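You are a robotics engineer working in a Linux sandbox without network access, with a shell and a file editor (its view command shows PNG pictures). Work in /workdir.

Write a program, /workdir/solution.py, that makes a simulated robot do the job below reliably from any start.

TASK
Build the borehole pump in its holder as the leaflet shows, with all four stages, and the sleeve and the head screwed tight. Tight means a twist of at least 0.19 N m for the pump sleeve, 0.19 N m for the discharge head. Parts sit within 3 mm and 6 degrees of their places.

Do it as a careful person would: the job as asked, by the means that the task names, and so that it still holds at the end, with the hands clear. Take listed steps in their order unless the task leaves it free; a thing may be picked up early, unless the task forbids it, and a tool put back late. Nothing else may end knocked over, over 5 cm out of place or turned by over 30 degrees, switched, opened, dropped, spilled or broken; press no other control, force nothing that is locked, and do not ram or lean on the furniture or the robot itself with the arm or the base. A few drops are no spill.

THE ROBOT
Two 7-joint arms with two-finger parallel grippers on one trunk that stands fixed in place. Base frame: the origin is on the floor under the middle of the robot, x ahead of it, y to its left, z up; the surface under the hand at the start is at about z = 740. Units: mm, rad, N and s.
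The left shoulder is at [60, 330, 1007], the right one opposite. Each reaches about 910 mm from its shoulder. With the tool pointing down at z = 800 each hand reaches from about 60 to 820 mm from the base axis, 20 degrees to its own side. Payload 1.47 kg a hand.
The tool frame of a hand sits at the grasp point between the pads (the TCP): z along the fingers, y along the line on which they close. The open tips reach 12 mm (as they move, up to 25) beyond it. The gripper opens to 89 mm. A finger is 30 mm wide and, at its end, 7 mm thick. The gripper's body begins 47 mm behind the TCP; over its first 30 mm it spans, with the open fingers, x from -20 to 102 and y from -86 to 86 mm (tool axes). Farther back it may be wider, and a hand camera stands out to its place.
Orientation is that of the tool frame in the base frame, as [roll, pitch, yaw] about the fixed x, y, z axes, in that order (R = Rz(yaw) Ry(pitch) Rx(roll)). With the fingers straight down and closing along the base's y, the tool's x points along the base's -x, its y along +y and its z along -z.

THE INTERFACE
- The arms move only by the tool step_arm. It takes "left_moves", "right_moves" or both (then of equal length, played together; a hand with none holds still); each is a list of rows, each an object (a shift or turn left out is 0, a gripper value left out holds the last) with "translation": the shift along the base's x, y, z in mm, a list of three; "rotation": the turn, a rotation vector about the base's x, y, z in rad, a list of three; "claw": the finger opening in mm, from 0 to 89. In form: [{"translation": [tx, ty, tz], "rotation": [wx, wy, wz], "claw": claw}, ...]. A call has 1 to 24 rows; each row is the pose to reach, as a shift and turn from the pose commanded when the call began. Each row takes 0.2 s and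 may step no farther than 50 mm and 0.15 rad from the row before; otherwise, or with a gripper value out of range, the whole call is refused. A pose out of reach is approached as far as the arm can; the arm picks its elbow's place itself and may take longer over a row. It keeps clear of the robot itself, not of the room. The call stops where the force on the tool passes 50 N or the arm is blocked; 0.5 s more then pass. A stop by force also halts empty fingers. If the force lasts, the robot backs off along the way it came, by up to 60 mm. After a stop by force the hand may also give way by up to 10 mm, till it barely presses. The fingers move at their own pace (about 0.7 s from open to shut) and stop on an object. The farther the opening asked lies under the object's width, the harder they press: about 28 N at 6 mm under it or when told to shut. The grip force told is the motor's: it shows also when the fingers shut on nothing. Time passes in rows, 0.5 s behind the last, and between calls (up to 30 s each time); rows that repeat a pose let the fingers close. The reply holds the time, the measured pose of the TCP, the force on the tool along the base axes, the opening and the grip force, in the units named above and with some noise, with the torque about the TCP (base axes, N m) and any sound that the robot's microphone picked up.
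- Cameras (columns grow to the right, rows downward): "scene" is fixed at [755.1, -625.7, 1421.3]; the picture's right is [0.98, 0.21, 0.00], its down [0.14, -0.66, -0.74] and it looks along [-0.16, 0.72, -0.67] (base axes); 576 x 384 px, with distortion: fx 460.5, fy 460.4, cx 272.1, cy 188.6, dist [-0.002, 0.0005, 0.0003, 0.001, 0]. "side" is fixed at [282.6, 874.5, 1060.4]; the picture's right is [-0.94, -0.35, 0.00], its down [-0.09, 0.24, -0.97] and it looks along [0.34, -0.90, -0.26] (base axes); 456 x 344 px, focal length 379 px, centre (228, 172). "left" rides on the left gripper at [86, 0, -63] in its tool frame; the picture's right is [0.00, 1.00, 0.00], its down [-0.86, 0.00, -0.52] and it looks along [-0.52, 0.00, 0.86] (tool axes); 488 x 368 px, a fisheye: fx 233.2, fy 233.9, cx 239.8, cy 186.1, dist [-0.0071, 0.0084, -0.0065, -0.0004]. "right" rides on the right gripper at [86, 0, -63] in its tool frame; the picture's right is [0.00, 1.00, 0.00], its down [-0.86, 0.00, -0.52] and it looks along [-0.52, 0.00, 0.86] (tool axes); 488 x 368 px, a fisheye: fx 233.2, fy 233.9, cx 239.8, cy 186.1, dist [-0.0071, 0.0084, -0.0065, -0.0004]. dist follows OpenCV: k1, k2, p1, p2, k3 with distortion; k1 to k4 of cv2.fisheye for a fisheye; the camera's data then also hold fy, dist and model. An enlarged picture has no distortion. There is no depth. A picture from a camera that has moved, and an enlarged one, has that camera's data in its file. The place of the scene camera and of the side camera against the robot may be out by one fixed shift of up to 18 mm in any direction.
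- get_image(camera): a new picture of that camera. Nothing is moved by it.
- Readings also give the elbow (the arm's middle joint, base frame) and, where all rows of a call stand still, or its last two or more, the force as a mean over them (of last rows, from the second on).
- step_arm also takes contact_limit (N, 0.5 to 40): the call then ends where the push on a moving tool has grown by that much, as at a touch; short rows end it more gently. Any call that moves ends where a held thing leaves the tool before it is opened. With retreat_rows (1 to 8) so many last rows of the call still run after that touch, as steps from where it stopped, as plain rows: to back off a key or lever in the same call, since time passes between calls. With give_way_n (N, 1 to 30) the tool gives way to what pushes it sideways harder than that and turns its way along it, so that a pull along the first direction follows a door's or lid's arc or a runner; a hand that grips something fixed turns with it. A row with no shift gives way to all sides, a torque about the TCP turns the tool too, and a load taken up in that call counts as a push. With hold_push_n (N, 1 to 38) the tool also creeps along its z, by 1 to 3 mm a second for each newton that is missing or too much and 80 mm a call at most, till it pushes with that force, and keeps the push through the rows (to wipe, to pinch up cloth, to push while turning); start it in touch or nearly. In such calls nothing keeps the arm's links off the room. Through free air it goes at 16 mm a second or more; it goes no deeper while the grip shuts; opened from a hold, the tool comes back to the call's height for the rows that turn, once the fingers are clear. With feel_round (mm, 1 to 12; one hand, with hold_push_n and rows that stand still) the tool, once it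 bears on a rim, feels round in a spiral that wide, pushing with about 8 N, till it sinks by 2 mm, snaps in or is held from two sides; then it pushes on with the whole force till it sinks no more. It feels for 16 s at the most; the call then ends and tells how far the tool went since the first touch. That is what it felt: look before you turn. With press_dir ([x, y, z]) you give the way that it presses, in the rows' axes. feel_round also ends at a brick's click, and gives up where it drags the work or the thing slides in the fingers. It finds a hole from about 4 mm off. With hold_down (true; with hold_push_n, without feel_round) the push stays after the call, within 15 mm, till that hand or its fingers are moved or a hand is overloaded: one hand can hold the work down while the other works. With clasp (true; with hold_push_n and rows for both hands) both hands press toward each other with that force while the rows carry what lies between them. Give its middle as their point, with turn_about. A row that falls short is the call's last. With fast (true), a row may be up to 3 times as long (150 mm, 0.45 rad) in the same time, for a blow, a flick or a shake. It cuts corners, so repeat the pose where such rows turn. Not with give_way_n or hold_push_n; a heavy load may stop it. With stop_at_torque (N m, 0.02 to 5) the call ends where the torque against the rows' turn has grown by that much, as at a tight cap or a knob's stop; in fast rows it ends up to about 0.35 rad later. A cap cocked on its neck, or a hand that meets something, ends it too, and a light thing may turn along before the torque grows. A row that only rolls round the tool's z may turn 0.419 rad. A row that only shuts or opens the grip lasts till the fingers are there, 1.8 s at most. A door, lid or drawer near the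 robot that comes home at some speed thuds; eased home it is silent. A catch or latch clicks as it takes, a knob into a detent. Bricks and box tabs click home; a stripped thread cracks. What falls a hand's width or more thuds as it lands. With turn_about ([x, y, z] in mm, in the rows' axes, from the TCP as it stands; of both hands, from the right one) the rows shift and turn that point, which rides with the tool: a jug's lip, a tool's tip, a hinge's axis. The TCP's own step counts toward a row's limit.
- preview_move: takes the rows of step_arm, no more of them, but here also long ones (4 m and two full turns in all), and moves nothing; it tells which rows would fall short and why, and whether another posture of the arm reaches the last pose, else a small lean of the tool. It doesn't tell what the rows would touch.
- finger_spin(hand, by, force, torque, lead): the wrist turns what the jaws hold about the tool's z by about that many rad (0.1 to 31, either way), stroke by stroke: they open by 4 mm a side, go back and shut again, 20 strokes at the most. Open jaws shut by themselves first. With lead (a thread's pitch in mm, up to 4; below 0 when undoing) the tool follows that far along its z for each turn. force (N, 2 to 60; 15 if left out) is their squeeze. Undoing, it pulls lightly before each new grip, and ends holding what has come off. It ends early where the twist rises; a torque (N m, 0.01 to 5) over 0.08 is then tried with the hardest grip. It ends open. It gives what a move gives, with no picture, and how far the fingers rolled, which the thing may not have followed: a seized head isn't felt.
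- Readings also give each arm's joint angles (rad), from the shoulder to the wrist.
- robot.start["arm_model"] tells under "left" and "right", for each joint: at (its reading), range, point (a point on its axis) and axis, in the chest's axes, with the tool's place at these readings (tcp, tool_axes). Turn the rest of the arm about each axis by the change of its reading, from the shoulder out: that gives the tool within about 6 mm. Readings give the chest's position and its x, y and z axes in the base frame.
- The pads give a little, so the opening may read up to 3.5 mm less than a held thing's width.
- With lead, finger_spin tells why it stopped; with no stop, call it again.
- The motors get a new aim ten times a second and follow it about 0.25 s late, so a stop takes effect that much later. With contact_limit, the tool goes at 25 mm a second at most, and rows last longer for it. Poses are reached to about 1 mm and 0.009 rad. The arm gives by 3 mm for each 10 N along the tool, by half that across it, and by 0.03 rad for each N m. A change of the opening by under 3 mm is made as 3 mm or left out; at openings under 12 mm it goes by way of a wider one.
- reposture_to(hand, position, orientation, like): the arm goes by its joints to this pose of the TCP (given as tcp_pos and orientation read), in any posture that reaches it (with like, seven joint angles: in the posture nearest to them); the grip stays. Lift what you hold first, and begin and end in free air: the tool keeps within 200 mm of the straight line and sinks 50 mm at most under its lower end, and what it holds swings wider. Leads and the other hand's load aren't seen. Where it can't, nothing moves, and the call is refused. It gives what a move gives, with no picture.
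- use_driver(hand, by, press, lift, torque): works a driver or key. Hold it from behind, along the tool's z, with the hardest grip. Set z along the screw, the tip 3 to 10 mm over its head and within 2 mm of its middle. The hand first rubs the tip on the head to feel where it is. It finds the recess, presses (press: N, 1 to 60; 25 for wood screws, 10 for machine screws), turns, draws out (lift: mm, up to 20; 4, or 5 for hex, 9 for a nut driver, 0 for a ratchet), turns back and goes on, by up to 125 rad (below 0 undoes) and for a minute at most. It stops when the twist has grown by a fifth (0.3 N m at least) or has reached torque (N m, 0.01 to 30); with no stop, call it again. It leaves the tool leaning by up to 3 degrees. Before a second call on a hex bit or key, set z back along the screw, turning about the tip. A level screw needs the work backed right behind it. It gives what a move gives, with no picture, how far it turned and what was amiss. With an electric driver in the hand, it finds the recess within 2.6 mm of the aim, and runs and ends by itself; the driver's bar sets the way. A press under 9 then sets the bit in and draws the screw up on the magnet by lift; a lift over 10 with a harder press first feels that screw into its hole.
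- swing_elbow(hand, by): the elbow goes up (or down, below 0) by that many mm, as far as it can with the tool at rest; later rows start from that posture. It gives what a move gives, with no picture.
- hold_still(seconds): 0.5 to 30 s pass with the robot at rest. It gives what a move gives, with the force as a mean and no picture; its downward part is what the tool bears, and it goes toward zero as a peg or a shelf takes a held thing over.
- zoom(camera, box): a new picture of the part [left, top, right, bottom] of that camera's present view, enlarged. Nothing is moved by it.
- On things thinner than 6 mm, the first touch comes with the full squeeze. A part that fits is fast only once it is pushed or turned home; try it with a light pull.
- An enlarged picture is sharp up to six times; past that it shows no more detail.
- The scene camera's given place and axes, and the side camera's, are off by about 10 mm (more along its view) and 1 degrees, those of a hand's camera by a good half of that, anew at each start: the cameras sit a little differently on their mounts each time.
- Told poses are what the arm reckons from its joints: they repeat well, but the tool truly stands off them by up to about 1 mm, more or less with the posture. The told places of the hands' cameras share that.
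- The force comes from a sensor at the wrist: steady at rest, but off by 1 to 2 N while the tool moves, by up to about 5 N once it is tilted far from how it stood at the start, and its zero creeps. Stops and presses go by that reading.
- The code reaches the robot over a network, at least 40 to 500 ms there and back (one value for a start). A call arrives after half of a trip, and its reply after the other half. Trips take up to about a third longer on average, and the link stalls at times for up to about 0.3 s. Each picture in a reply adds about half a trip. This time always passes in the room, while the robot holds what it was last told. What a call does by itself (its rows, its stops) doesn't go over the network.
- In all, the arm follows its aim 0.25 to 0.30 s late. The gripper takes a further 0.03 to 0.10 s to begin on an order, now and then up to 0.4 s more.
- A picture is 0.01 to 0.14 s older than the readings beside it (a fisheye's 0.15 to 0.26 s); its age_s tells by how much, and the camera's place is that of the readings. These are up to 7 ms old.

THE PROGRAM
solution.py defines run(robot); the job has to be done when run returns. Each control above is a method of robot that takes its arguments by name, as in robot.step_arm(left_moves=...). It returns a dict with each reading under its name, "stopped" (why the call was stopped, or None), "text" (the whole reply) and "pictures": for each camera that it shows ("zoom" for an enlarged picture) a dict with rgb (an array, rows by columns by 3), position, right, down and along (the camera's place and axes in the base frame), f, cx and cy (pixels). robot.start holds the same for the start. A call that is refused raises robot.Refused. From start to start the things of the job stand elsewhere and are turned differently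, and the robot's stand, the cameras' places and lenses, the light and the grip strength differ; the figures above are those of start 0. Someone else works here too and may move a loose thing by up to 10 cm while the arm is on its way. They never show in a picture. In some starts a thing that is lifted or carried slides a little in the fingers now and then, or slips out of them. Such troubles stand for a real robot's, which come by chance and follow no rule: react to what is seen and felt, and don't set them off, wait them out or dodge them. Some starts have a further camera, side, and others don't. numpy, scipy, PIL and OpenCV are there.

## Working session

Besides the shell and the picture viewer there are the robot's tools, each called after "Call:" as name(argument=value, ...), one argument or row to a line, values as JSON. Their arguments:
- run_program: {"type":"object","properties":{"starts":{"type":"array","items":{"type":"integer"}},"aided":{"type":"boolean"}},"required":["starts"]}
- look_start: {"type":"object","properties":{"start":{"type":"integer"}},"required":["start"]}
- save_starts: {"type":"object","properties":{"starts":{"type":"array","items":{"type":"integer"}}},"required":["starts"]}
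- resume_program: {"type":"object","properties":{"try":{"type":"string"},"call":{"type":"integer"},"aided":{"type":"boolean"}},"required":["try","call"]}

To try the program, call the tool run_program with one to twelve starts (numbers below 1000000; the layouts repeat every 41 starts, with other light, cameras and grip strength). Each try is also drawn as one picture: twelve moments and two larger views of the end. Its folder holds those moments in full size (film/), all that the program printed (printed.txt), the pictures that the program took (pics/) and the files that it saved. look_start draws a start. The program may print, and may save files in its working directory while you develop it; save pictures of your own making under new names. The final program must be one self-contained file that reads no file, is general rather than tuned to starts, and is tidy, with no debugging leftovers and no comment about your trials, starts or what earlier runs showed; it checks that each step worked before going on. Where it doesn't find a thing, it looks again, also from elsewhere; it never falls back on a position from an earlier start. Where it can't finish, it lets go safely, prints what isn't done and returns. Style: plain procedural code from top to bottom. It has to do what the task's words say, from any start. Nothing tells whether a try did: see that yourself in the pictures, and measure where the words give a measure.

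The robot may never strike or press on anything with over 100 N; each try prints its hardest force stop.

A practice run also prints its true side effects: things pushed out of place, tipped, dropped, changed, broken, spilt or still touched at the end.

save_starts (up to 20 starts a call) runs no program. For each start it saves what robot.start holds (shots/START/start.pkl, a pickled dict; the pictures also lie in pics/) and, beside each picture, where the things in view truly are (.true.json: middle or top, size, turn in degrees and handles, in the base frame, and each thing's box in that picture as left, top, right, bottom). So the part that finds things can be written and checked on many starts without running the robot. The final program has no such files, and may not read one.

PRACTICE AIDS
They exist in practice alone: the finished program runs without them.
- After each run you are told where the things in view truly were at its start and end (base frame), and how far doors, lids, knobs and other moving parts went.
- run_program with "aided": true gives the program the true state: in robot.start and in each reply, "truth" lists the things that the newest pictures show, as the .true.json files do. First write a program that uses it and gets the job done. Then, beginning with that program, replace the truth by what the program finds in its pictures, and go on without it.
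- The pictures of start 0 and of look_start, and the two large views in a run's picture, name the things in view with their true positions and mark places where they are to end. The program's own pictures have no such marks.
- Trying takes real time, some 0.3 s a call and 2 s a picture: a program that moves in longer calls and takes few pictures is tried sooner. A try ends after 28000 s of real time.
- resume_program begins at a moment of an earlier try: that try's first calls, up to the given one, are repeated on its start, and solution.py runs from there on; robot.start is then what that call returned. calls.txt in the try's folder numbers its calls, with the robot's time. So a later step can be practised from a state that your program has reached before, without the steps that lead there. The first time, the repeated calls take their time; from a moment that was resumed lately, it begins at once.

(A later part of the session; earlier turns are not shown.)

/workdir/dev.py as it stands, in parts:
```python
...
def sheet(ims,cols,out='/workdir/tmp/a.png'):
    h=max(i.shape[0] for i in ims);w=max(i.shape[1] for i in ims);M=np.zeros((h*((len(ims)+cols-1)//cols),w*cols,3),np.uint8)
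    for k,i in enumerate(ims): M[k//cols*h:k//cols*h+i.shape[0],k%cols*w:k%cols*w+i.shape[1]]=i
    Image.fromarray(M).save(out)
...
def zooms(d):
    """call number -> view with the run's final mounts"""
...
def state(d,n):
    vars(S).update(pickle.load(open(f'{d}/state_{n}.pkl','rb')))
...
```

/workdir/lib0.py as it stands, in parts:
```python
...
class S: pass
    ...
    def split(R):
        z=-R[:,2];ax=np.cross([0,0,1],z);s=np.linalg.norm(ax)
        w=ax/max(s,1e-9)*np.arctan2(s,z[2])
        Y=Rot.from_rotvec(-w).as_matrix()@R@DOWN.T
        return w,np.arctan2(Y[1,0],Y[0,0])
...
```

```bash
cd /workdir && grep -v -E " (stray|pose|missing) " runs/040_start99/notes.txt | cut -c1-150 | (head -34; echo ...; tail -52); head -4 runs/040_start125/notes.txt | cut -c1-150; grep " spin " runs/040*/notes.txt | grep rose | awk '{print $3,$4}' | tr '\n' ' '
```

```text
36 mount right [ 3.14  4.57  9.74  0.85 -0.31 -0.62] [620.91  81.07 740.  ] [0.95 0.6  0.49 0.95 0.93]
55 mount left [-2.8  -1.78 -3.49  1.07 -0.46 -0.37] [620.19  79.94 740.  ] [0.91 0.75 0.9  0.89 0.93]
55 [('impeller', 0.94), ('impeller', 0.92), ('diffuser', 0.89), ('screen', 0.88), ('impeller', 0.88), ('head', 0.85), ('diffuser', 0.84), ('seat', 0.8
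76 locate body 0.75 0.76 [-5.89 -3.53  0.  ]
76 yaw body 21.77 1.69 0.6
76 plan (2.6447459196251994, 'right')
87 locate body 0.71 0.69 [1.61 0.26 0.  ]
92 grip body 10.1 [-0.32  0.99  0.04] 35.41
99 held body [-0.44 -0.19 -0.32  0.  ] [ 1.43 -0.02 -2.76 -0.  ] [0.86 0.88]
99 TRUTH body [-0.78  0.77 -0.36] tilt 1 0.37 yaw 1.02
99 axis holder [1.74 1.93] 0.77
104 lower body True 4.1 [-0.08 -0.66  4.1 ] [-0.6, -0.8, -3.1]
106 held body [0.38 0.14 0.27 0.  ] [ 3.21  0.31 -2.68 -0.01] [0.87 0.87]
106 TRUTH body [ 0.05  0.9  -0.98] tilt 1 0.22 yaw -0.06
106 axis holder [2.65 2.19] 0.77
112 lower body True 4.3 [-0.56 -0.25  4.3 ] [-0.5, -0.3, -3.6]
115 held body [-0.16 -0.79 -0.12  0.  ] [ 1.41 -0.72 -0.94 -0.01] [0.91 0.98]
115 TRUTH body [-0.58  0.64  1.11] tilt 0 0.58 yaw 0.1
115 axis holder [1.86 2.43] 0.8
120 lower body True 6.09 [ 0.21 -0.2   6.09] [-0.4, -0.6, -3.1]
123 held body [-0.59  0.05 -0.43  0.  ] [-2.57 -0.14  3.56 -0.01] [0.89 0.94]
123 TRUTH body [-0.78  0.45  0.9 ] tilt 0 0.12 yaw -0.0
123 axis holder [2.3  2.02] 0.76
127 lower body True 6.29 [-0.38  0.08  6.29] [-0.2, -0.2, -3.1]
128 TROUBLE the body does not go onto its seat
128 put body 0.35 [420. 120. 740.]
181 locate body 0.78 0.75 [0.07 0.42 0.  ]
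181 yaw body 179.91 1.96 0.49
181 plan (0.0, 'left')
190 locate body 0.76 0.75 [-0.58 -1.91  0.  ]
196 grip body 10.1 [0.62 0.17 0.29] 0.12
203 held body [-0.13  0.7   0.    0.  ] [-0.21  0.71 -1.58  0.01] [0.73 0.8 ]
203 TRUTH body [0.14 0.6  0.  ] tilt 1 0.35 yaw -0.39
203 axis holder [ 0.24 -1.46] 0.91
...
2.0 0.82 0.82 0.44
723 spin sleeve 14.0 None [-0.95  0.78 -1.91]
759 spin sleeve 4.68 the twist at the wrist rose to the torque asked for [-0.55  0.78 -2.41]
761 seated sleeve 4.0 0.81 0.8 0.51
761 plan (0.65, 'right')
769 locate head 0.67 0.67 [-1.73 -2.11  0.  ]
774 grip head 58.0 [ 0.08 -0.34 -0.47] 14.9
781 held head [-0.34 -0.48 -0.09  0.  ] [ 1.31 -0.14 -2.54 -0.  ] [0.6 0.7]
781 TRUTH head [ 0.71 -0.66 -0.7 ] tilt 0 0.11 yaw 18.97
781 axis sleeve [1.3  2.91] 0.78
785 lower head False 2.8 [-0.14  0.08  2.8 ] [-0.5, 0.5, -0.7]
789 seated head 3.0 0.62 0.61 0.51
846 spin head 14.0 None [-2.39 -2.15  0.1 ]
906 spin head 14.0 None [-2.39 -2.15  1.5 ]
957 spin head 14.0 None [-2.09 -2.15  2.7 ]
1009 spin head 14.0 None [-1.79 -3.15  3.5 ]
1068 spin head 14.0 None [-1.69 -2.35  4.7 ]
1119 spin head 14.0 None [-1.39 -1.45  5.3 ]
1119 TROUBLE the head does not come tight
1222 TROUBLE the head is not found
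1354 TROUBLE the head is not found
1462 TROUBLE the head is not found
1565 TROUBLE the head is not found
1651 TROUBLE the head is not found
37 mount right [ -2.81  -2.58 -10.1    0.35  -1.46   1.09] [570.46  29.37 740.  ] [0.79 0.81 0.83 0.91 0.64]
76 mount right [-3.99 -3.74 -9.13 -0.58 -0.8  -0.77] [569.4   28.32 740.  ] [0.94 0.74 0.57 0.92 0.89]
98 mount left [-1.96 -3.   -0.1  -0.2  -0.55  0.34] [569.52  29.7  740.  ] [0.94 0.84 0.68 0.84 0.99]
98 [('screen', 0.91), ('impeller', 0.89), ('head', 0.89), ('poppet', 0.88), ('impeller', 0.88), ('seat', 0.87), ('diffuser', 0.86), ('impeller', 0.85)
sleeve 3.98 head 5.08 sleeve 4.7 head 4.87 sleeve 4.68 head 4.68 sleeve 4.85 head 4.68 sleeve 4.9 head 4.87 sleeve 4.75 head 4.75 sleeve 5.03 head 5.34 sleeve 4.59 head 4.99 sleeve 4.08 head 5.06 sleeve 4.57 head 4.87 sleeve 4.94 head 4.71 sleeve 4.68 
```

View /workdir/runs/040_start99/film.png

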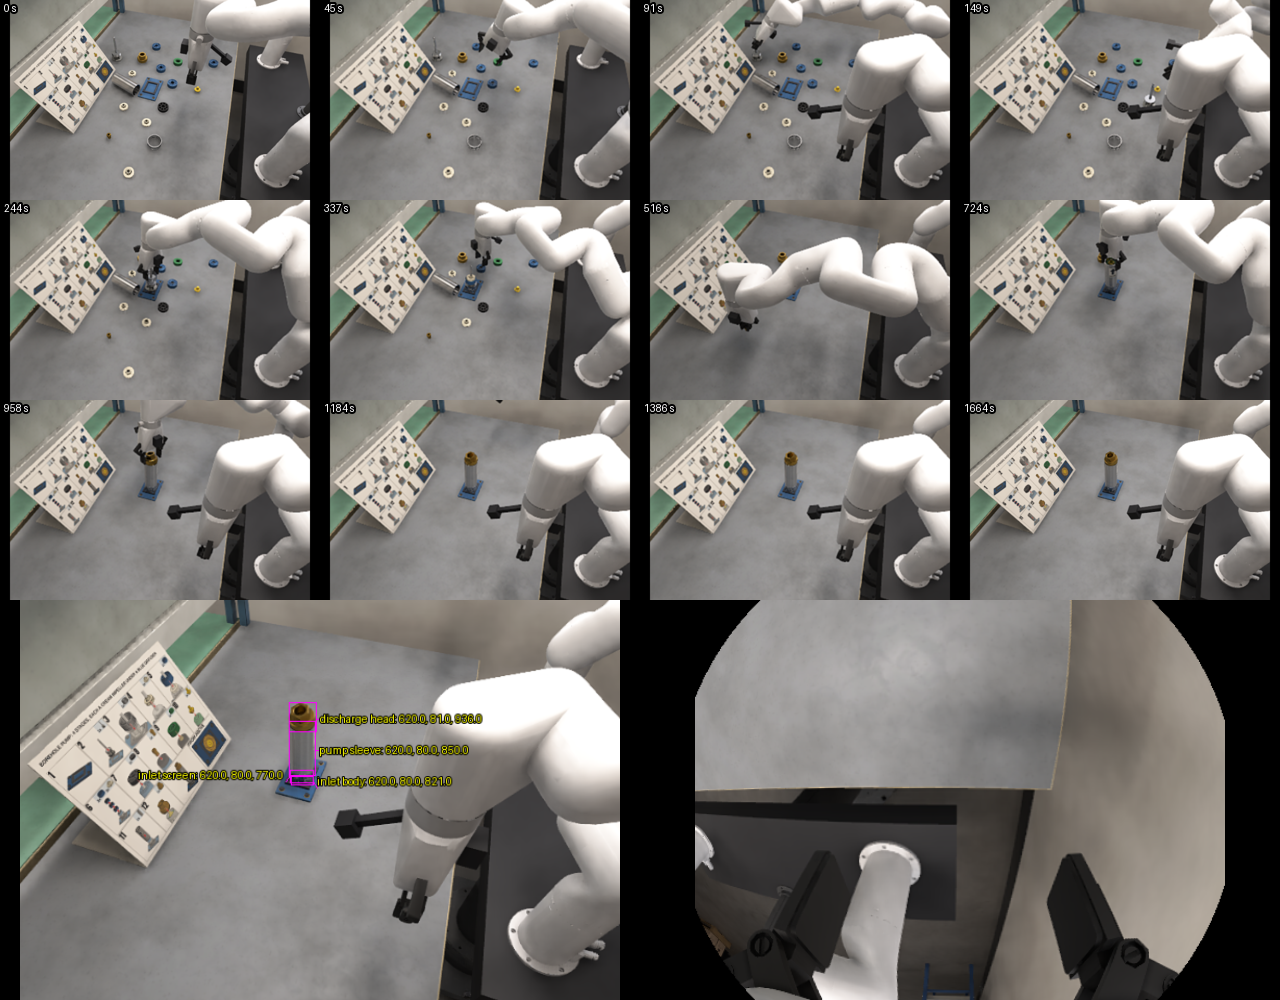

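```bash
cd /workdir && awk '$2>775 && $2<1121' runs/040_start99/trace.txt | cut -c1-330 | sed 's/\["right joints allow[^]]*\]"\]//'; echo; grep -h -B3 -A1 " fing " runs/040_start178/trace.txt | cut -c1-260 | tail -8; ls runs/040_start99/state*
```

```text
428 775.9 step r [735.9, -111.9, 832.6] [3.14, -0.258, -0.787] 58.0 [-0.2, 0.5, -3.7] [0.403, 0.927, -0.042, 1.082, -0.237, 1.044, 1.278] 
429 778.0 step r [709.2, -120.6, 1011.2] [3.14, -0.258, -0.787] 58.0 [-0.3, 0.5, -3.8] [0.417, 0.723, -0.045, 0.927, -0.211, 1.396, 1.199] 
430 780.0 repo r [558.1, 43.3, 1010.7] [3.138, -0.262, 0.524] 58.0 [0.2, 0.6, -3.8] [0.632, 0.302, 0.026, 1.609, -0.054, 0.972, 0.159] []
431 781.9 step r [558.4, 45.1, 971.5] [3.138, -0.26, 0.522] 58.0 [0.2, 0.3, -4.0] [0.632, 0.33, 0.028, 1.682, -0.061, 0.873, 0.169] 
433 783.7 step r [620.4, 81.5, 970.6] [-3.136, -0.255, 0.52] 58.0 [-0.3, 0.0, -3.9] [0.618, 0.604, 0.031, 1.269, -0.052, 1.014, 0.145] 
434 785.5 step r [620.7, 81.8, 949.0] [3.138, -0.264, 0.524] 58.0 [-0.5, 0.5, -0.7] [0.623, 0.611, 0.028, 1.323, -0.063, 0.948, 0.152] 
435 786.8 step r [621.5, 81.8, 947.6] [3.138, -0.264, 0.524] 68.4 [0.1, 0.5, -0.1] [0.623, 0.613, 0.028, 1.323, -0.063, 0.944, 0.152] 
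436 788.0 step r [607.4, 74.6, 1005.9] [3.138, -0.264, 0.524] 68.4 [-0.1, 0.4, 0.0] [0.623, 0.525, 0.033, 1.295, -0.061, 1.059, 0.15] 
437 789.2 step r [598.7, 68.0, 1050.1] [3.138, -0.265, 0.522] 68.4 [0.0, 0.7, -0.1] [0.621, 0.482, 0.038, 1.236, -0.059, 1.162, 0.147] 
439 790.8 step r [616.4, 79.6, 1008.3] [3.138, -0.057, 0.521] 68.4 [0.0, 0.7, -0.4] [0.628, 0.96, 0.038, 0.49, -0.042, 1.634, 0.124] ['right hand out of reach, approached as far as the arm can: row 3 (row 3: the arm is stretched; short by 14.0 mm and 0.052 rad)', "right joints allow a turn about the tool's z of: [2.967, -3.316]"
440 795.0 step r [621.4, 82.3, 944.9] [-3.138, -0.003, 0.521] 68.4 [0.1, 0.4, -0.3] [0.62, 1.014, 0.045, 0.567, -0.035, 1.559, 0.12] 
441 846.1 fing r [619.1, 80.7, 946.5] [-3.133, 0.009, -0.911] 72.4 [-0.1, 0.8, -0.2] [0.67, 0.956, -0.106, 0.668, 0.096, 1.511, 1.513] ['fingers rolled: 13.998', 'strokes: 6']
442 906.1 fing r [619.1, 80.7, 947.9] [-3.135, -0.003, 0.799] 72.4 [-0.1, 0.9, 0.0] [0.586, 0.988, 0.138, 0.607, -0.106, 1.548, -0.134] ['fingers rolled: 13.998', 'strokes: 6']
443 957.5 fing r [619.4, 80.7, 949.1] [-3.131, 0.009, -0.628] 72.4 [-0.2, 0.8, -0.2] [0.644, 0.972, -0.042, 0.632, 0.047, 1.532, 1.248] ['fingers rolled: 13.998', 'strokes: 6']
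444 1009.4 fing r [619.7, 79.7, 949.9] [3.128, 0.01, -2.065] 72.7 [-0.1, 0.9, 0.0] [0.696, 0.997, -0.223, 0.595, 0.204, 1.56, 2.637] ['fingers rolled: 13.998', 'strokes: 6']
445 1068.5 fing r [619.8, 80.5, 951.1] [-3.131, 0.01, -0.355] 72.4 [-0.5, 0.9, -0.1] [0.628, 0.997, -0.003, 0.579, 0.017, 1.562, 0.983] ['fingers rolled: 13.998', 'strokes: 6']
446 1119.9 fing r [620.1, 81.4, 951.7] [3.136, 0.021, -1.787] 72.7 [-0.3, 1.0, 0.0] [0.686, 0.977, -0.173, 0.621, 0.162, 1.539, 2.372] ['fingers rolled: 13.998', 'strokes: 6']

389 699.0 step l [620.3, 128.3, 957.4] [-3.136, 0.004, -0.619] 72.9 [-0.1, 0.6, -0.9] [0.232, 0.442, 0.147, 1.485, -0.072, 1.222, -0.23] ["left joints allow a turn about the tool's z of: [2.967, -3.491]"]
--
408 726.5 step l [598.6, 134.3, 1050.2] [3.142, -0.26, -0.26] 68.5 [-0.2, 0.6, -0.5] [0.335, 0.115, 0.024, 1.742, -0.033, 1.025, 0.112] ["left joints allow a turn about the tool's z of: [3.142, -2.967]"]
410 728.4 step l [621.3, 127.9, 995.6] [3.136, 0.002, -0.262] 68.5 [-0.2, 1.0, -0.7] [0.323, 0.431, 0.026, 1.388, -0.005, 1.323, 0.087] ["left joints allow a turn about the tool's z of: [3.316, -3.142]"]
411 731.3 step l [622.0, 128.2, 946.9] [-3.14, 0.003, -0.26] 68.5 [-0.2, 0.7, -0.6] [0.325, 0.452, 0.026, 1.496, -0.014, 1.199, 0.093] ["left joints allow a turn about the tool's z of: [3.316, -3.142]"]
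412 782.6 fing l [620.2, 129.6, 944.4] [-3.124, 0.013, -1.695] 72.2 [-0.1, 1.1, -0.9] [0.108, 0.445, 0.302, 1.539, -0.157, 1.166, -1.253] ['fingers rolled: 13.998', 'strokes: 6']
413 826.4 fing l [619.9, 129.6, 944.5] [-3.115, -0.002, -1.011] 72.2 [0.2, 0.9, -1.1] [0.183, 0.435, 0.209, 1.543, -0.117, 1.159, -0.592] ['fingers rolled: 4.747', 'strokes: 6', 'stopped: the twist at the wrist rose to the torque asked for']
414 827.6 step l [618.5, 128.6, 989.7] [-3.117, -0.002, -1.01] 72.2 [0.2, 0.8, -1.0] [0.187, 0.41, 0.215, 1.449, -0.11, 1.276, -0.599] ["left joints allow a turn about the tool's z of: [2.618, -3.84]"]
runs/040_start99/state_135.pkl
runs/040_start99/state_153.pkl
runs/040_start99/state_171.pkl
runs/040_start99/state_189.pkl
runs/040_start99/state_207.pkl
runs/040_start99/state_226.pkl
runs/040_start99/state_244.pkl
runs/040_start99/state_264.pkl
runs/040_start99/state_283.pkl
runs/040_start99/state_301.pkl
runs/040_start99/state_319.pkl
runs/040_start99/state_336.pkl
runs/040_start99/state_353.pkl
runs/040_start99/state_370.pkl
runs/040_start99/state_420.pkl
runs/040_start99/state_446.pkl
runs/040_start99/state_48.pkl
runs/040_start99/state_506.pkl
runs/040_start99/state_574.pkl
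runs/040_start99/state_634.pkl
runs/040_start99/state_694.pkl
runs/040_start99/state_88.pkl
```

```bash
cd /workdir && cat > t27.py <<'E'
from dev import *
get=zooms('runs/040_start99');state('runs/040_start99',sorted(int(f.split('_')[-1][:-4]) for f in glob.glob('runs/040_start99/state_*'))[-1])
ims=[]
for t in (781,789):
    v=get(t);ims.append(cv2.resize(v['raw'],(700,700)))
sheet(ims,2)
E
python3 t27.py
```

```text
(no output)
```

View /workdir/tmp/a.png

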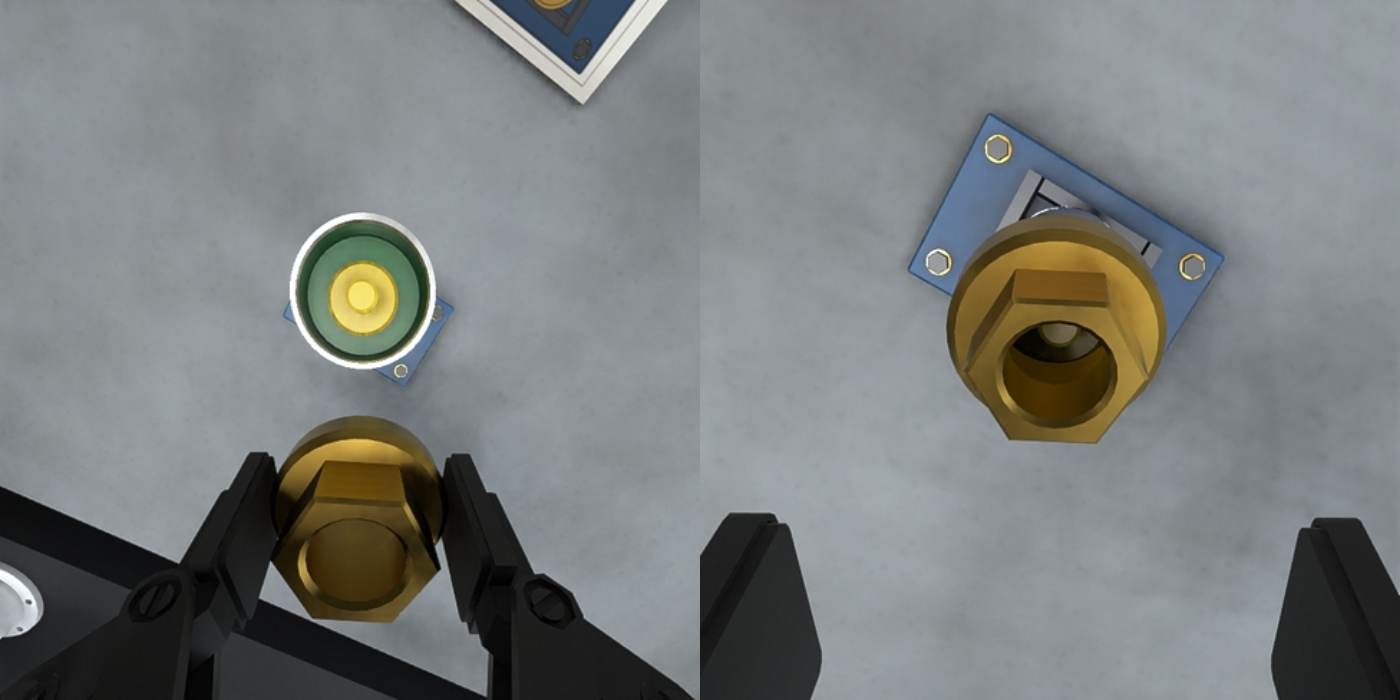

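```bash
cd /workdir; wc -l src/*.py; cat mk.sh; cat src/a_head.py src/b_arm.py
```

```text
   26 src/a_head.py
  169 src/b_arm.py
   51 src/c_cam.py
   62 src/d_shape.py
  100 src/e_see.py
  338 src/f_find.py
  253 src/g_plan.py
  152 src/h_hold.py
  231 src/i_build.py
   92 src/j_sleeve.py
   64 src/l_notes.py
   35 src/m_survey.py
   57 src/y_drop.py
   86 src/y_flip.py
   15 src/z_main.py
 1731 total
#!/bin/bash
cd /workdir; cat src/[a-l]_*.py src/${1:-z_main.py} > solution.py; python3 -m pyflakes solution.py 2>/dev/null || python3 -m py_compile solution.py; wc -l solution.py
"""Builds the borehole pump in its holder, in the order of the leaflet. Units: mm, rad, N."""
from itertools import product
from types import SimpleNamespace

import cv2
import numpy as np
from scipy.optimize import least_squares
from scipy.spatial.transform import Rotation

HANDS = ('left', 'right')
SIDE = {'left': 1, 'right': -1}
OTHER = {'left': 'right', 'right': 'left'}
TABLE = 740.0
WRIST = 247.0
UP = np.array([0.0, 0.0, 1.0])
DOWN = np.diag([-1.0, 1.0, -1.0])
CAMERA_PLACE = np.array([86.0, 0.0, -63.0])
CAMERA_AXES = np.array([[0, 1, 0], [-0.855, 0, -0.5186], [-0.5186, 0, 0.855]]).T

S = SimpleNamespace()


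class Trouble(Exception):
    """A step went wrong; the text tells how."""


# ---------------------------------------------------------------- arms

def call(name, **args):
    """Runs one of the robot's controls, keeps its readings and notices a part that is lost."""
    reply = traced(name, args)  # note
    if 'left_tcp_pos' in reply:
        S.now = reply
    if S.held and S.now[S.held.hand + '_grip_width'] < S.held.width - 4.5:
        S.loose, S.held = (S.held.hand, carried()), None
        raise Trouble(f'the {S.loose[1].kind} slipped out of the fingers')
    return reply


def pose(hand):
    return (np.array(S.now[hand + '_tcp_pos']),
            Rotation.from_euler('xyz', S.now[hand + '_orientation']).as_matrix())


def turn(vector):
    return Rotation.from_rotvec(vector).as_matrix()


def heading(yaw):
    return np.array([np.cos(yaw), np.sin(yaw), 0.0])


def aim(yaw, tilt=0.0, roll=0.0):
    """Tool axes. The camera looks toward yaw; a tilt lifts the camera, a roll lifts one finger."""
    return turn([0, 0, yaw]) @ turn([roll, 0, 0]) @ turn([0, tilt, 0]) @ DOWN


def shoulder(hand):
    return S.chest + S.arms[hand]['point'][0]


def bearing(hand, place):
    way = np.asarray(place)[:2] - shoulder(hand)[:2]
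    return np.arctan2(way[1], way[0])


def chain(hand, joints):
    """Tool poses, joint axes and points on them for rows of joint angles."""
    arm = S.arms[hand]
    rot, shift = np.tile(np.eye(3), (len(joints), 1, 1)), np.tile(S.chest, (len(joints), 1))
    axes, points = [], []
    for k in range(7):
        axes.append(rot @ arm['axis'][k])
        points.append(rot @ arm['point'][k] + shift)
        step = turn(axes[k] * (joints[:, k, None] - arm['at'][k]))
        rot = step @ rot
        shift = np.einsum('nij,nj->ni', step, shift - points[k]) + points[k]
    return (rot @ arm['tcp'] + shift, rot @ np.transpose(arm['tool_axes']),
            np.stack(axes, 1), np.stack(points, 1))


def posture(hand, places, rots):
    """Elbow-up joint angles for tool poses, and how strained each is (infinite: out of reach)."""
    places, rots = np.reshape(places, (-1, 3)), np.reshape(rots, (-1, 3, 3))
    wrist = places - WRIST * rots[:, :, 2] - shoulder(hand)
    toward = np.arctan2(wrist[:, 1], wrist[:, 0])
    joints = np.tile([0, 0.3, 0, 1.5, 0, 1.2, 0], (len(places), 1))
    joints[:, 0] = -SIDE[hand] * toward
    yaw = np.arctan2(-rots[:, 0, 1], rots[:, 1, 1])
    joints[:, 6] = SIDE[hand] * ((yaw - toward) % (2 * np.pi) - np.pi)
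    free = [0, 1, 3, 4, 5, 6]
    for _ in range(25):
        tcp, rot, axes, points = chain(hand, joints)
        miss = np.hstack([(places - tcp) / 300,
                          Rotation.from_matrix(rots @ rot.transpose(0, 2, 1)).as_rotvec()])
        jac = np.concatenate([np.cross(axes, tcp[:, None] - points) / 300, axes], 2)[:, free]
        step = np.linalg.solve(jac @ jac.transpose(0, 2, 1) + 0.002 * np.eye(6),
                               jac @ miss[..., None])[..., 0]
        joints[:, free] += step / np.maximum(1, np.abs(step).max(1, keepdims=True) / 0.4)
    low, high = np.transpose(S.arms[hand]['range'])
    room = np.minimum(joints - low, high - joints).min(1)
    strain = (np.maximum(0, 0.95 - joints[:, 3]) * 4 + np.maximum(0, 0.5 - joints[:, 5]) * 3
              + np.maximum(0, np.abs(joints[:, 6]) - 1.8) + np.maximum(0, np.abs(joints[:, 4]) - 1))
    reached = (np.linalg.norm(miss, axis=1) < 0.005) & (room > 0.3) & (joints[:, 3] > 0.42)
    return joints, np.where(reached, strain, np.inf)


def line(hand, place, rot=None, claw=None, touch=None):
    """Moves the tool straight to a pose. Returns True if the move was stopped on the way."""
    for _ in range(4):
        here, now = pose(hand)
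        shift = np.asarray(place) - here
        spin = Rotation.from_matrix((now if rot is None else rot) @ now.T).as_rotvec()
        count = int(max(np.linalg.norm(shift) / (5 if touch else 40), np.linalg.norm(spin) / 0.12)) + 1
        rows = [{'translation': (shift * i / count).tolist(), 'rotation': (spin * i / count).tolist()}
                for i in range(1, min(count, 23) + 1)]
        if claw is not None:
            rows = [dict(row, claw=float(claw)) for row in rows]
        limit = {'contact_limit': touch} if touch else {}
        if call('step_arm', **{hand + '_moves': rows + rows[-1:]}, **limit)['stopped']:
            return True
        if count <= 23:
            break
    return False


def arrived(hand, place, within=3.0):
    return np.linalg.norm(pose(hand)[0] - place) < within


def fingers(hand, opening):
    call('step_arm', **{hand + '_moves': [{'claw': float(np.clip(opening, 0, 89))}] * 2})
    return S.now[hand + '_grip_width']


def hull(hand):
    """Points on the hand and on what it holds, in the tool's axes."""
    points = gripper(S.now[hand + '_grip_width'])
    if S.held and S.held.hand == hand:
        skin = np.vstack([ring(*corner)[::3] for corner in corners(S.held.kind)])
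        points = np.vstack([points, S.held.place + skin @ S.held.rot.T])
    return points


def over(hand, place, rot):
    """The point at travel height over a place, drawn in to where the arm has room, and its posture."""
    skin = hull(hand) @ rot.T
    points = shoulder(hand) + np.linspace(1, 0.6, 11)[:, None] * (place - shoulder(hand))
    points[:, 2] = max(max(stack_top(), TABLE + 150) + 50 - skin[:, 2].min(), place[2])
    joints, strain = posture(hand, points, [rot] * 11)
    clear = room(np.linspace(place, points, 6)[2:, :, None] + skin).min((0, 2))
    best = np.argmin(np.clip(strain, 0.3, 9) + 0.1 * np.arange(11) + np.maximum(20 - clear, 0))
    return points[best], joints[best]


def swing(hand, place, rot, splits=3):
    """Goes by the joints to over a place, by way of poses between where the hand would sag too near."""
    top, joints = over(hand, place, rot)
    tcps, rots = chain(hand, np.linspace(S.now[hand + '_joint angles'], joints, 13))[:2]
    clear = room(tcps[:, None] + hull(hand) @ rots.transpose(0, 2, 1)).min(1)
    note('swing', hand, splits, clear.min(), tcps[:, 2].min() - min(tcps[[0, -1], 2])) if clear.min() < 40 else 0
    if clear.min() >= min(30, clear[0] - 3, clear[-1] - 3) or splits == 0:
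        try:
            call('reposture_to', hand=hand, position=top.tolist(), like=joints.tolist(),
                 orientation=Rotation.from_matrix(rot).as_euler('xyz').tolist())
            return True
        except S.robot.Refused:
            if splits == 0:
                return False
    return swing(hand, (tcps[0] + top) / 2, rots[6], splits - 1) and swing(hand, place, rot, splits - 1)


def travel(hand, place, rot, claw=None):
    """Takes the tool up, across and down to a pose in free air; the other arm makes way."""
    if not np.allclose(place, parking(hand)):
        park(OTHER[hand])
    top = over(hand, *pose(hand))[0]
    if top[2] > pose(hand)[0][2] + 5:
        line(hand, top)
    if swing(hand, place, rot) and (claw is not None or not arrived(hand, place)):
        line(hand, place, rot, claw)
    if not arrived(hand, place, 5):
        S.barred[hand].append(place - WRIST * rot[:, 2])
        raise Trouble(f'the {hand} hand does not reach its aim')


def parking(hand):
    return shoulder(hand) + [280, 130 * SIDE[hand], 30]


def park(hand):
    if not arrived(hand, parking(hand), 10):
        travel(hand, parking(hand), aim(np.pi))
```

```bash
cd /workdir; cat src/i_build.py src/j_sleeve.py src/l_notes.py src/z_main.py
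```

```text
# ---------------------------------------------------------------- building

def stack_top():
    return max([TABLE + 16] + [part.place[2] + corners(part.kind)[:, 1].max() for part in S.stack])


def shift_in(view, points, tangents, step):
    """The level shift that lays these edges best on the picture, and how well they match there."""
    offsets = shifts(4, step)
    start = offsets[edge_match(view, points + offsets[:, None], tangents).argmax()]
    shift = refine(lambda numbers: [(view, points + [*numbers, 0], tangents)], start[:2], [1, 1], (1.6 * step, 1.2 * step))
    return shift, edge_match(view, points + [*shift, 0], tangents)


def sight_axis(hand, view):
    """Notes where the pump's axis is for this hand: at the shaft's tip for as long as that is in sight."""
    shaft = 0 < len(S.stack) <= 12
    if shaft:
        shift, match = shift_in(view, S.holder.place + ring(2, 154), np.cross(UP, ring(1, 0)), 0.25)
        note('axis', 'tip', shift, match)
        if match > 0.8:
            S.axis[hand] = S.holder.place[:2] + shift
            return
    if not shaft or hand not in S.axis:
        top = [part for part in [S.holder] + S.stack if part.kind not in ('screen', 'poppet')][-1]
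        shift, match = shift_in(view, *edges_of(top, view), 0.5)
        note('axis', top.kind, shift, match)
        S.axis[hand] = top.place[:2] + shift if match > 0.35 else S.axis.get(hand, top.place[:2])


def easiest_turn(seat, height, turns):
    """Which of these turns of the held part the arm brings over the pump and down with most ease."""
    poses = [tool_for(S.holder.place * [1, 1, 0] + z * UP, rot) for rot in turns
             for z in (height, max(seat, height - 110))]
    costs = posture(S.held.hand, *zip(*poses))[1].reshape(-1, 2).max(1)
    costs = costs + [0.1 * abs((yaw_of(tool) - bearing(S.held.hand, S.holder.place)) % (2 * np.pi) - np.pi)
                     for _, tool in poses[::2]]
    return turns[costs.argmin()] if costs.min() < 1.6 else None


def insert(seat):
    """Lowers the held part onto its seat. Returns False if the arm cannot get there with this grip."""
    hand, kind = S.held.hand, S.held.kind
    period = {'body': np.pi, 'impeller': np.pi / 3}.get(kind, np.pi / 12)
    turns = [S.holder.rot @ turn([0, 0, np.pi / 2 + yaw]) for yaw in np.arange(0, 6.28, period)]
    height = max(stack_top(), TABLE + 154) + 10
    for attempt in range(4):
        rot = easiest_turn(seat, height, turns)
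        if rot is None:
            return False
        beside = S.holder.place + 70 * heading(yaw_of(tool_for(S.holder.place, rot)[1]))
        beside[2] = height
        if attempt == 0:
            travel(hand, *tool_for(beside, rot))
        else:
            line(hand, *tool_for(beside, rot))
        top = np.array([*S.holder.place[:2], min(seat, stack_top())])
        view = look(hand, (beside + 10 * UP + top) / 2, 100)
        sight_held(view, attempt > 0)
        if kind == 'impeller':
            S.held.rot = pose(hand)[1].T @ bore_turn(carried(), view)
            rot = min(turns, key=lambda option: np.abs(option - carried().rot).sum())
        sight_axis(hand, view)
        axis = S.axis[hand]
        tcp, tool = tool_for(np.append(axis, stack_top() + 10), rot)
        if kind == 'body':
            line(hand, *tool_for(np.append(axis, height), rot))
        line(hand, tcp, tool)
        if np.abs(pose(hand)[0] - tcp)[:2].max() > 0.55:
            line(hand, tcp, tool)
        goal = tool_for(np.append(axis, seat), rot)[0]
        if S.stack:
            shaft = np.append(axis, S.stack[0].place[2] + 146)
            goal[2] += max(0, (-43.5 - (shaft - goal) @ tool[:, 2]) / -tool[2, 2])
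        stopped = line(hand, goal + 0.5 * UP, tool, touch=6)
        short = pose(hand)[0][2] - goal[2]
        note('lower', kind, stopped, short, pose(hand)[0] - goal, S.now[hand + '_wrist_force'])
        if short < SLACK.get(kind, 3):
            return True
        line(hand, tcp, tool)
    raise Trouble(f'the {kind} does not go onto its seat')


def height_on_pump(hand, kind, seat):
    """How far over its seat a part is seen on the pump; None if it is not seen there."""
    part = thing(kind, [*S.holder.place[:2], seat])
    top = part.place + UP * min(corners(kind)[:, 1].max(), 46 if kind == 'body' else 999)
    place = viewpoint(top, pose(hand)[1], 0.5, 180)
    place[2] = max(place[2], stack_top() + 35, top[2] + 50)
    line(hand, place, claw=70)
    view = look(hand, top + 15 * UP, 70)
    points, tangents = edges_of(part, view)
    heights, offsets = np.arange(-3, 100.0), shifts(2.25, 0.75)
    matches = edge_match(view, points + (heights[:, None, None] * UP + offsets)[:, :, None], tangents).max(1)
    note('seated', kind, heights[matches.argmax()], matches.max(), matches[np.abs(heights) < 3].max(), matches[np.abs(heights) > 8].max())
    if matches[heights <= 3].max() > max(0.42, matches.max() - 0.1):
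        return 0
    return heights[matches.argmax()] if matches.max() > 0.5 else None


def seated(kind, seat):
    """Finds out where the part went that last left the fingers. Returns True if it is on its seat."""
    (hand, part), S.loose = S.loose, None
    if part.kind == kind and np.linalg.norm((part.place - S.holder.place)[:2]) < 40:
        height = height_on_pump(hand, kind, seat)
        if height == 0:
            return True
        if height:
            S.parts.append(thing(kind, [*S.holder.place[:2], seat + height]))
            if move_away(S.parts[-1]):
                find_anew(S.parts[-1])
            return False
    take_stock(part.place)
    return False


def screw_tight(hand, kind, seat):
    """Screws down the part that rests on its thread; if it binds early, it is undone and started again."""
    width, height, _ = GRIP[kind]
    place = np.append(S.axis[hand], seat + THREAD[kind] + height + tip(width))
    rot = aim(yaw_of(pose(hand)[1]))
    line(hand, place + 50 * UP, rot, claw=width + 11)
    line(hand, place, rot, touch=10)
    if not arrived(hand, place, 4):
        raise Trouble(f'the fingers do not get round the {kind}')
    turned = 0
    for _ in range(6):
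        reply = call('finger_spin', hand=hand, by=14, force=20, torque=2 * TIGHT, lead=PITCH)
        turned += abs(reply['fingers rolled'])
        note('spin', kind, reply['fingers rolled'], reply['stopped'], pose(hand)[0] - place)
        if 'rose to the torque' not in str(reply['stopped']):
            continue
        if turned > 12:
            draw_back(hand, 45)
            return
        call('finger_spin', hand=hand, by=-turned - 2, force=40, lead=-PITCH)
        fingers(hand, width + 11)
        line(hand, place, rot, touch=10)
        turned = 0
    raise Trouble(f'the {kind} does not come tight')


def move_away(part):
    """Moves a loose part to where it has room. Returns False if no grip is to be had on it."""
    if part.kind == 'sleeve' and not S.arrow_read:
        read_arrow(part)
    if not upright(part):
        return stand_up(part)
    cost, hand, _, grip = plan_upright([part])
    if np.isfinite(cost):
        take(hand, part, grip)
        set_aside()
    return np.isfinite(cost)


def make_room(part):
    """Moves the nearest neighbour that can be gripped away from a part."""
    others = [other for other in S.parts if other is not part and gap(other, skin(part)).min() < 60]
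    if not any(move_away(other) for other in sorted(others, key=lambda other: gap(other, skin(part)).min())):
        raise Trouble(f'there is no way to grip the {part.kind}')


def clear_holder():
    """Moves late parts away from the holder, where the growing pump would bar the way to them."""
    for part in list(S.parts):
        if part.kind in dict(STEPS[10:]) and np.linalg.norm(part.place - S.holder.place) < 78 and upright(part):
            move_away(part)


def bring(kind, seat):
    """Takes a part of this kind onto its seat and lets go of it there."""
    for _ in range(6):
        parts = sorted(search(kind), key=upright, reverse=True)
        if kind == 'sleeve' and not S.arrow_read:
            read_arrow(parts[0])
        if not upright(parts[0]):
            if not stand_up(parts[0]):
                make_room(parts[0])
            continue
        if kind == 'sleeve' and not S.arrow_read:
            raise Trouble('the arrow on the sleeve is not seen')
        if kind == 'body':
            view = view_from(parts[0].place + 45 * UP, np.arange(12) * np.pi / 6, (0.85, 0.6), 270, 80)
            if view is None:
                raise Trouble('the body is out of reach')
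            confirm(parts[0], view)
            parts[0].rot = body_turn(parts[0], view)
        cost, hand, part, grip = plan_upright(list(filter(upright, parts)), seat)
        if not np.isfinite(cost):
            make_room(part)
            continue
        take(hand, part, grip)
        if insert(seat):
            S.loose = hand, let_go()
            draw_back(hand, 60)
            return
        set_aside()
    raise Trouble(f'the {kind} cannot be brought over the pump')


def free_hand():
    """Puts down what a hand still holds, upright if the grip allows it."""
    if S.held:
        find_anew(set_aside(np.eye(3) if carried().rot[2, 2] > 0.9 else carried().rot))


def build_in(kind, seat):
    """Does one step of the leaflet, and starts it again where something goes wrong."""
    for _ in range(6):
        try:
            save_state()  # note
            free_hand()
            if not S.loose:
                if not S.stack:
                    clear_holder()
                bring(kind, seat + THREAD.get(kind, 0))
            hand, part = S.loose
            if not seated(kind, seat + THREAD.get(kind, 0)):
                continue
            if kind in THREAD:
                screw_tight(hand, kind, seat)
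                if height_on_pump(hand, kind, seat) != 0:
                    break
            S.stack.append(thing(kind, [*S.holder.place[:2], seat]))
            return
        except (Trouble, S.robot.Refused) as trouble:
            note('TROUBLE', trouble)
            print(f'Trying again: {trouble}.')
    raise Trouble(f'the {kind} could not be built in')


# ---------------------------------------------------------------- standing parts up

def label_end(sleeve, view):
    """Above 0 if the label is seen near the sleeve's top, below 0 if near its foot, else 0."""
    level = np.log(sample(view['rgb'], project(view, wall(sleeve, view))).mean(2) + 20)
    printed = np.abs(np.diff(level, axis=1)) > 0.15
    surplus = printed[:, -24:].mean() - printed[:, :24].mean()
    note('label', surplus)
    return surplus * (abs(surplus) > 0.025)


def read_arrow(sleeve):
    """Looks round the sleeve for its label and turns the sleeve's axes the way of the arrow."""
    if abs(sleeve.rot[2, 2]) > 0.9:
        sides, slopes = np.arange(5) * 0.8 * np.pi, (0.9, 0.7)
    else:
        sides, slopes = np.arctan2(*sleeve.rot[1::-1, 2]) + np.array([1.57, -1.57]), (0.9, 0.7, 0.5, 0.25, 0)
    for side in sides:
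        view = view_from(middle_of(sleeve), side + np.array([-0.4, 0, 0.4]), slopes, 280, 90)
        if view is None:
            continue
        confirm(sleeve, view)
        end = label_end(sleeve, view)
        if end < 0:
            vars(sleeve).update(vars(reversed_(sleeve)))
        if end:
            S.arrow_read = True
            return


def cross_grips(kind):
    """Grips across a part at any tilt against its axis, in the part's axes, the hand on its -x side."""
    width, grips = GRIP[kind][0], []
    lying = resting(kind, [0, 0], leaning(0, LYING[kind]))
    for side, tilt, band, aside, depth in product((0, np.pi), np.arange(16) * 0.2, BANDS[kind],
                                                  (-11, -6, 0, 6, 11), (3, 8, 14)):
        rot = turn([0, -tilt, 0]) @ aim(side)
        place = band * UP - rot @ [aside, 0, tip(width) - depth]
        points = place + gripper(width + 2) @ rot.T
        stands = points[:, 2].min() > -6 and tilt < (1.45 if side else 0.85)
        lies = (lying.place + points @ lying.rot.T)[:, 2].min() > TABLE + 1 and abs(tilt - LYING[kind]) < 1.1
        if (stands or lies) and gap(thing(kind, [0, 0, 0]), points).min() > 0.3:
            cost = (abs(aside) + 14 - depth) / 12 + (max(tilt - 0.8, 0) if stands else 3)
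            grips.append(SimpleNamespace(cost=cost, side=side, tilt=tilt, place=place, rot=rot, points=points,
                                         stands=stands, lies=lies))
    sides = {grip.side for grip in grips if grip.stands and grip.lies}
    return sorted([grip for grip in grips if grip.stands or grip.side in sides], key=lambda grip: grip.cost)


def plan_across(part, grips):
    """The cost, the hand, the grip and the part's axes that suit it, for the easiest of these grips."""
    options = {}
    for spin in range(30):
        axes = part.rot @ turn([0, 0, spin * np.pi / 15])
        for grip in grips:
            if axes[2] @ grip.rot[:, 2] < -0.4 and part.place[2] + (grip.points @ axes[2]).min() > TABLE + 1:
                options.setdefault((spin, grip.side, grip.tilt), (grip, axes))
    options = list(options.values())
    if not options:
        return np.inf, None, grips[0], None
    rots = np.array([axes @ grip.rot for grip, axes in options])
    places = [part.place + axes @ grip.place for grip, axes in options]
    costs = [grip.cost for grip, _ in options] + 1.5 * np.abs(rots[:, 2, 1]) + 2 * (1 + rots[:, 2, 2])
    costs = np.array([effort(hand, places, rots, GRIP[part.kind][0] + 14, [part]) + costs for hand in HANDS])
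    hand, best = np.unravel_index(costs.argmin(), costs.shape)
    return costs.min(), HANDS[hand], *options[best]


def stand_up(part):
    """Stands up a part that lies, leans or is upside down. Returns False if no grip is to be had on it.

    Where the first grip does not allow it, the part is laid down and the loosened fingers pivot round it."""
    grips = cross_grips(part.kind)
    cost, hand, grip, axes = plan_across(part, grips)
    note('across', part.kind, cost, hand, grip.side, grip.tilt, grip.stands)
    if not np.isfinite(cost):
        return False
    part.rot = axes
    take(hand, part, (part.place + axes @ grip.place, axes @ grip.rot))
    if not grip.stands:
        grip = min([other for other in grips if other.stands and other.lies and other.side == grip.side],
                   key=lambda other: other.cost + abs(other.tilt - LYING[part.kind] / 2))
        part = put_down(leaning(0, LYING[part.kind]), (grip.place, grip.rot))
        place = part.place + part.rot @ grip.place
        line(hand, place, part.rot @ grip.rot, touch=8)
        close_on(hand, part, place)
    part = set_aside()
    if part.kind != 'sleeve':
        find_anew(part)
    return True


def note(*args):
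    np.set_printoptions(precision=2, suppress=True, linewidth=200, legacy='1.25')
    with open('notes.txt', 'a') as f:
        print(int(S.now['clock']), *[round(float(a), 2) if isinstance(a, (float, np.floating)) else a for a in args], file=f)


def traced(name, args):
    hand = args.get('hand') or args.get('camera') or ('left' if 'left_moves' in args else 'right')
    try:
        reply = getattr(S.robot, name)(**args)
    except S.robot.Refused as refusal:
        note('REFUSED', name, hand, args.get('position'), str(refusal)[:300])
        raise
    S.seen = reply
    S.count = getattr(S, 'count', 0) + 1
    if 'left_tcp_pos' in reply and name != 'zoom':
        known = ('clock', 'left_', 'right_', 'chest')
        extra = [l for l in reply['text'].splitlines() if not l.startswith(known)]
        with open('trace.txt', 'a') as f:
            print(S.count, reply['clock'], name[:4], hand[0], reply[hand + '_tcp_pos'], reply[hand + '_orientation'], reply[hand + '_grip_width'],
                  reply[hand + '_wrist_force'], reply[hand + '_joint angles'], extra, file=f)
    return reply


def note_truth(part):
    names = {'body': 'inlet body', 'bush': 'shaft bush', 'seat': 'valve seat'}
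    things = [t for t in S.seen.get('truth') or [] if names.get(part.kind, part.kind) in t['name']]
    if things:
        middle = part.place + part.rot[:, 2] * corners(part.kind)[:, 1].max() / 2
        t = min(things, key=lambda t: np.linalg.norm(t['centre'] - middle))
        tool = pose(S.held.hand)[1]
        error = (middle - t['centre']) @ turn([0, 0, yaw_of(tool)])
        note('TRUTH', part.kind, error, 'tilt', t.get('tilt'), np.degrees(np.arccos(min(1, part.rot[2, 2]))),
             'yaw', (np.degrees(np.arctan2(part.rot[1, 0], part.rot[0, 0])) - t['yaw'] + 30) % 60 - 30)


def true_things(kind=None):
    names = {'inlet body':'body','inlet screen':'screen','stage impeller':'impeller','stage diffuser':'diffuser','bearing spider':'spider','flanged shaft bush':'bush','valve seat':'seat','valve poppet':'poppet','pump sleeve':'sleeve','discharge head':'head'}
    return [dict(t, kind=names[t['name']]) for t in S.seen.get('truth') or [] if t['name'] in names and kind in (None, names[t['name']])]


KEPT = ('mount', 'holder', 'leaflet', 'stack', 'parts', 'held', 'axis', 'loose', 'arrow_read', 'count', 'arms', 'lens')


def save_state():
    import pickle
    pickle.dump({key: getattr(S, key) for key in KEPT}, open(f'state_{S.count}.pkl', 'wb'))


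def begin(robot):
    import pickle
    S.robot, S.now, S.arms = robot, robot.start, robot.start.get('arm_model')
    S.chest = np.array(robot.start['chest position'])
    S.mount = {hand: np.zeros(6) for hand in HANDS}
    S.stack, S.parts, S.held, S.axis, S.loose, S.holder, S.leaflet = [], [], None, {}, None, None, None
    S.arrow_read, S.barred = False, {hand: [] for hand in HANDS}
    if robot.start['clock'] > 0:
        vars(S).update(pickle.load(open('/workdir/tmp/state.pkl', 'rb')))
        return
    S.lens = {hand: dict(robot.start['pictures'][hand], rgb=np.zeros((368, 488, 0))) for hand in HANDS}
    get_bearings()
    note([(p.kind, round(p.score, 2)) for p in S.parts])


def run(robot):
    try:
        begin(robot)
        for kind, seat in STEPS[len(S.stack):]:
            build_in(kind, TABLE + seat)
        print('The pump is built, with the sleeve and the head screwed tight.')
    except (Trouble, robot.Refused) as trouble:
        print(f'Stopped: {trouble}. Not done:', ', '.join(kind for kind, _ in STEPS[len(S.stack):]))
    for clear_up in (free_hand, lambda: park('left'), lambda: park('right')):
        try:
            clear_up()
        except (Trouble, robot.Refused) as trouble:
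            print(f'While clearing up: {trouble}.')
```

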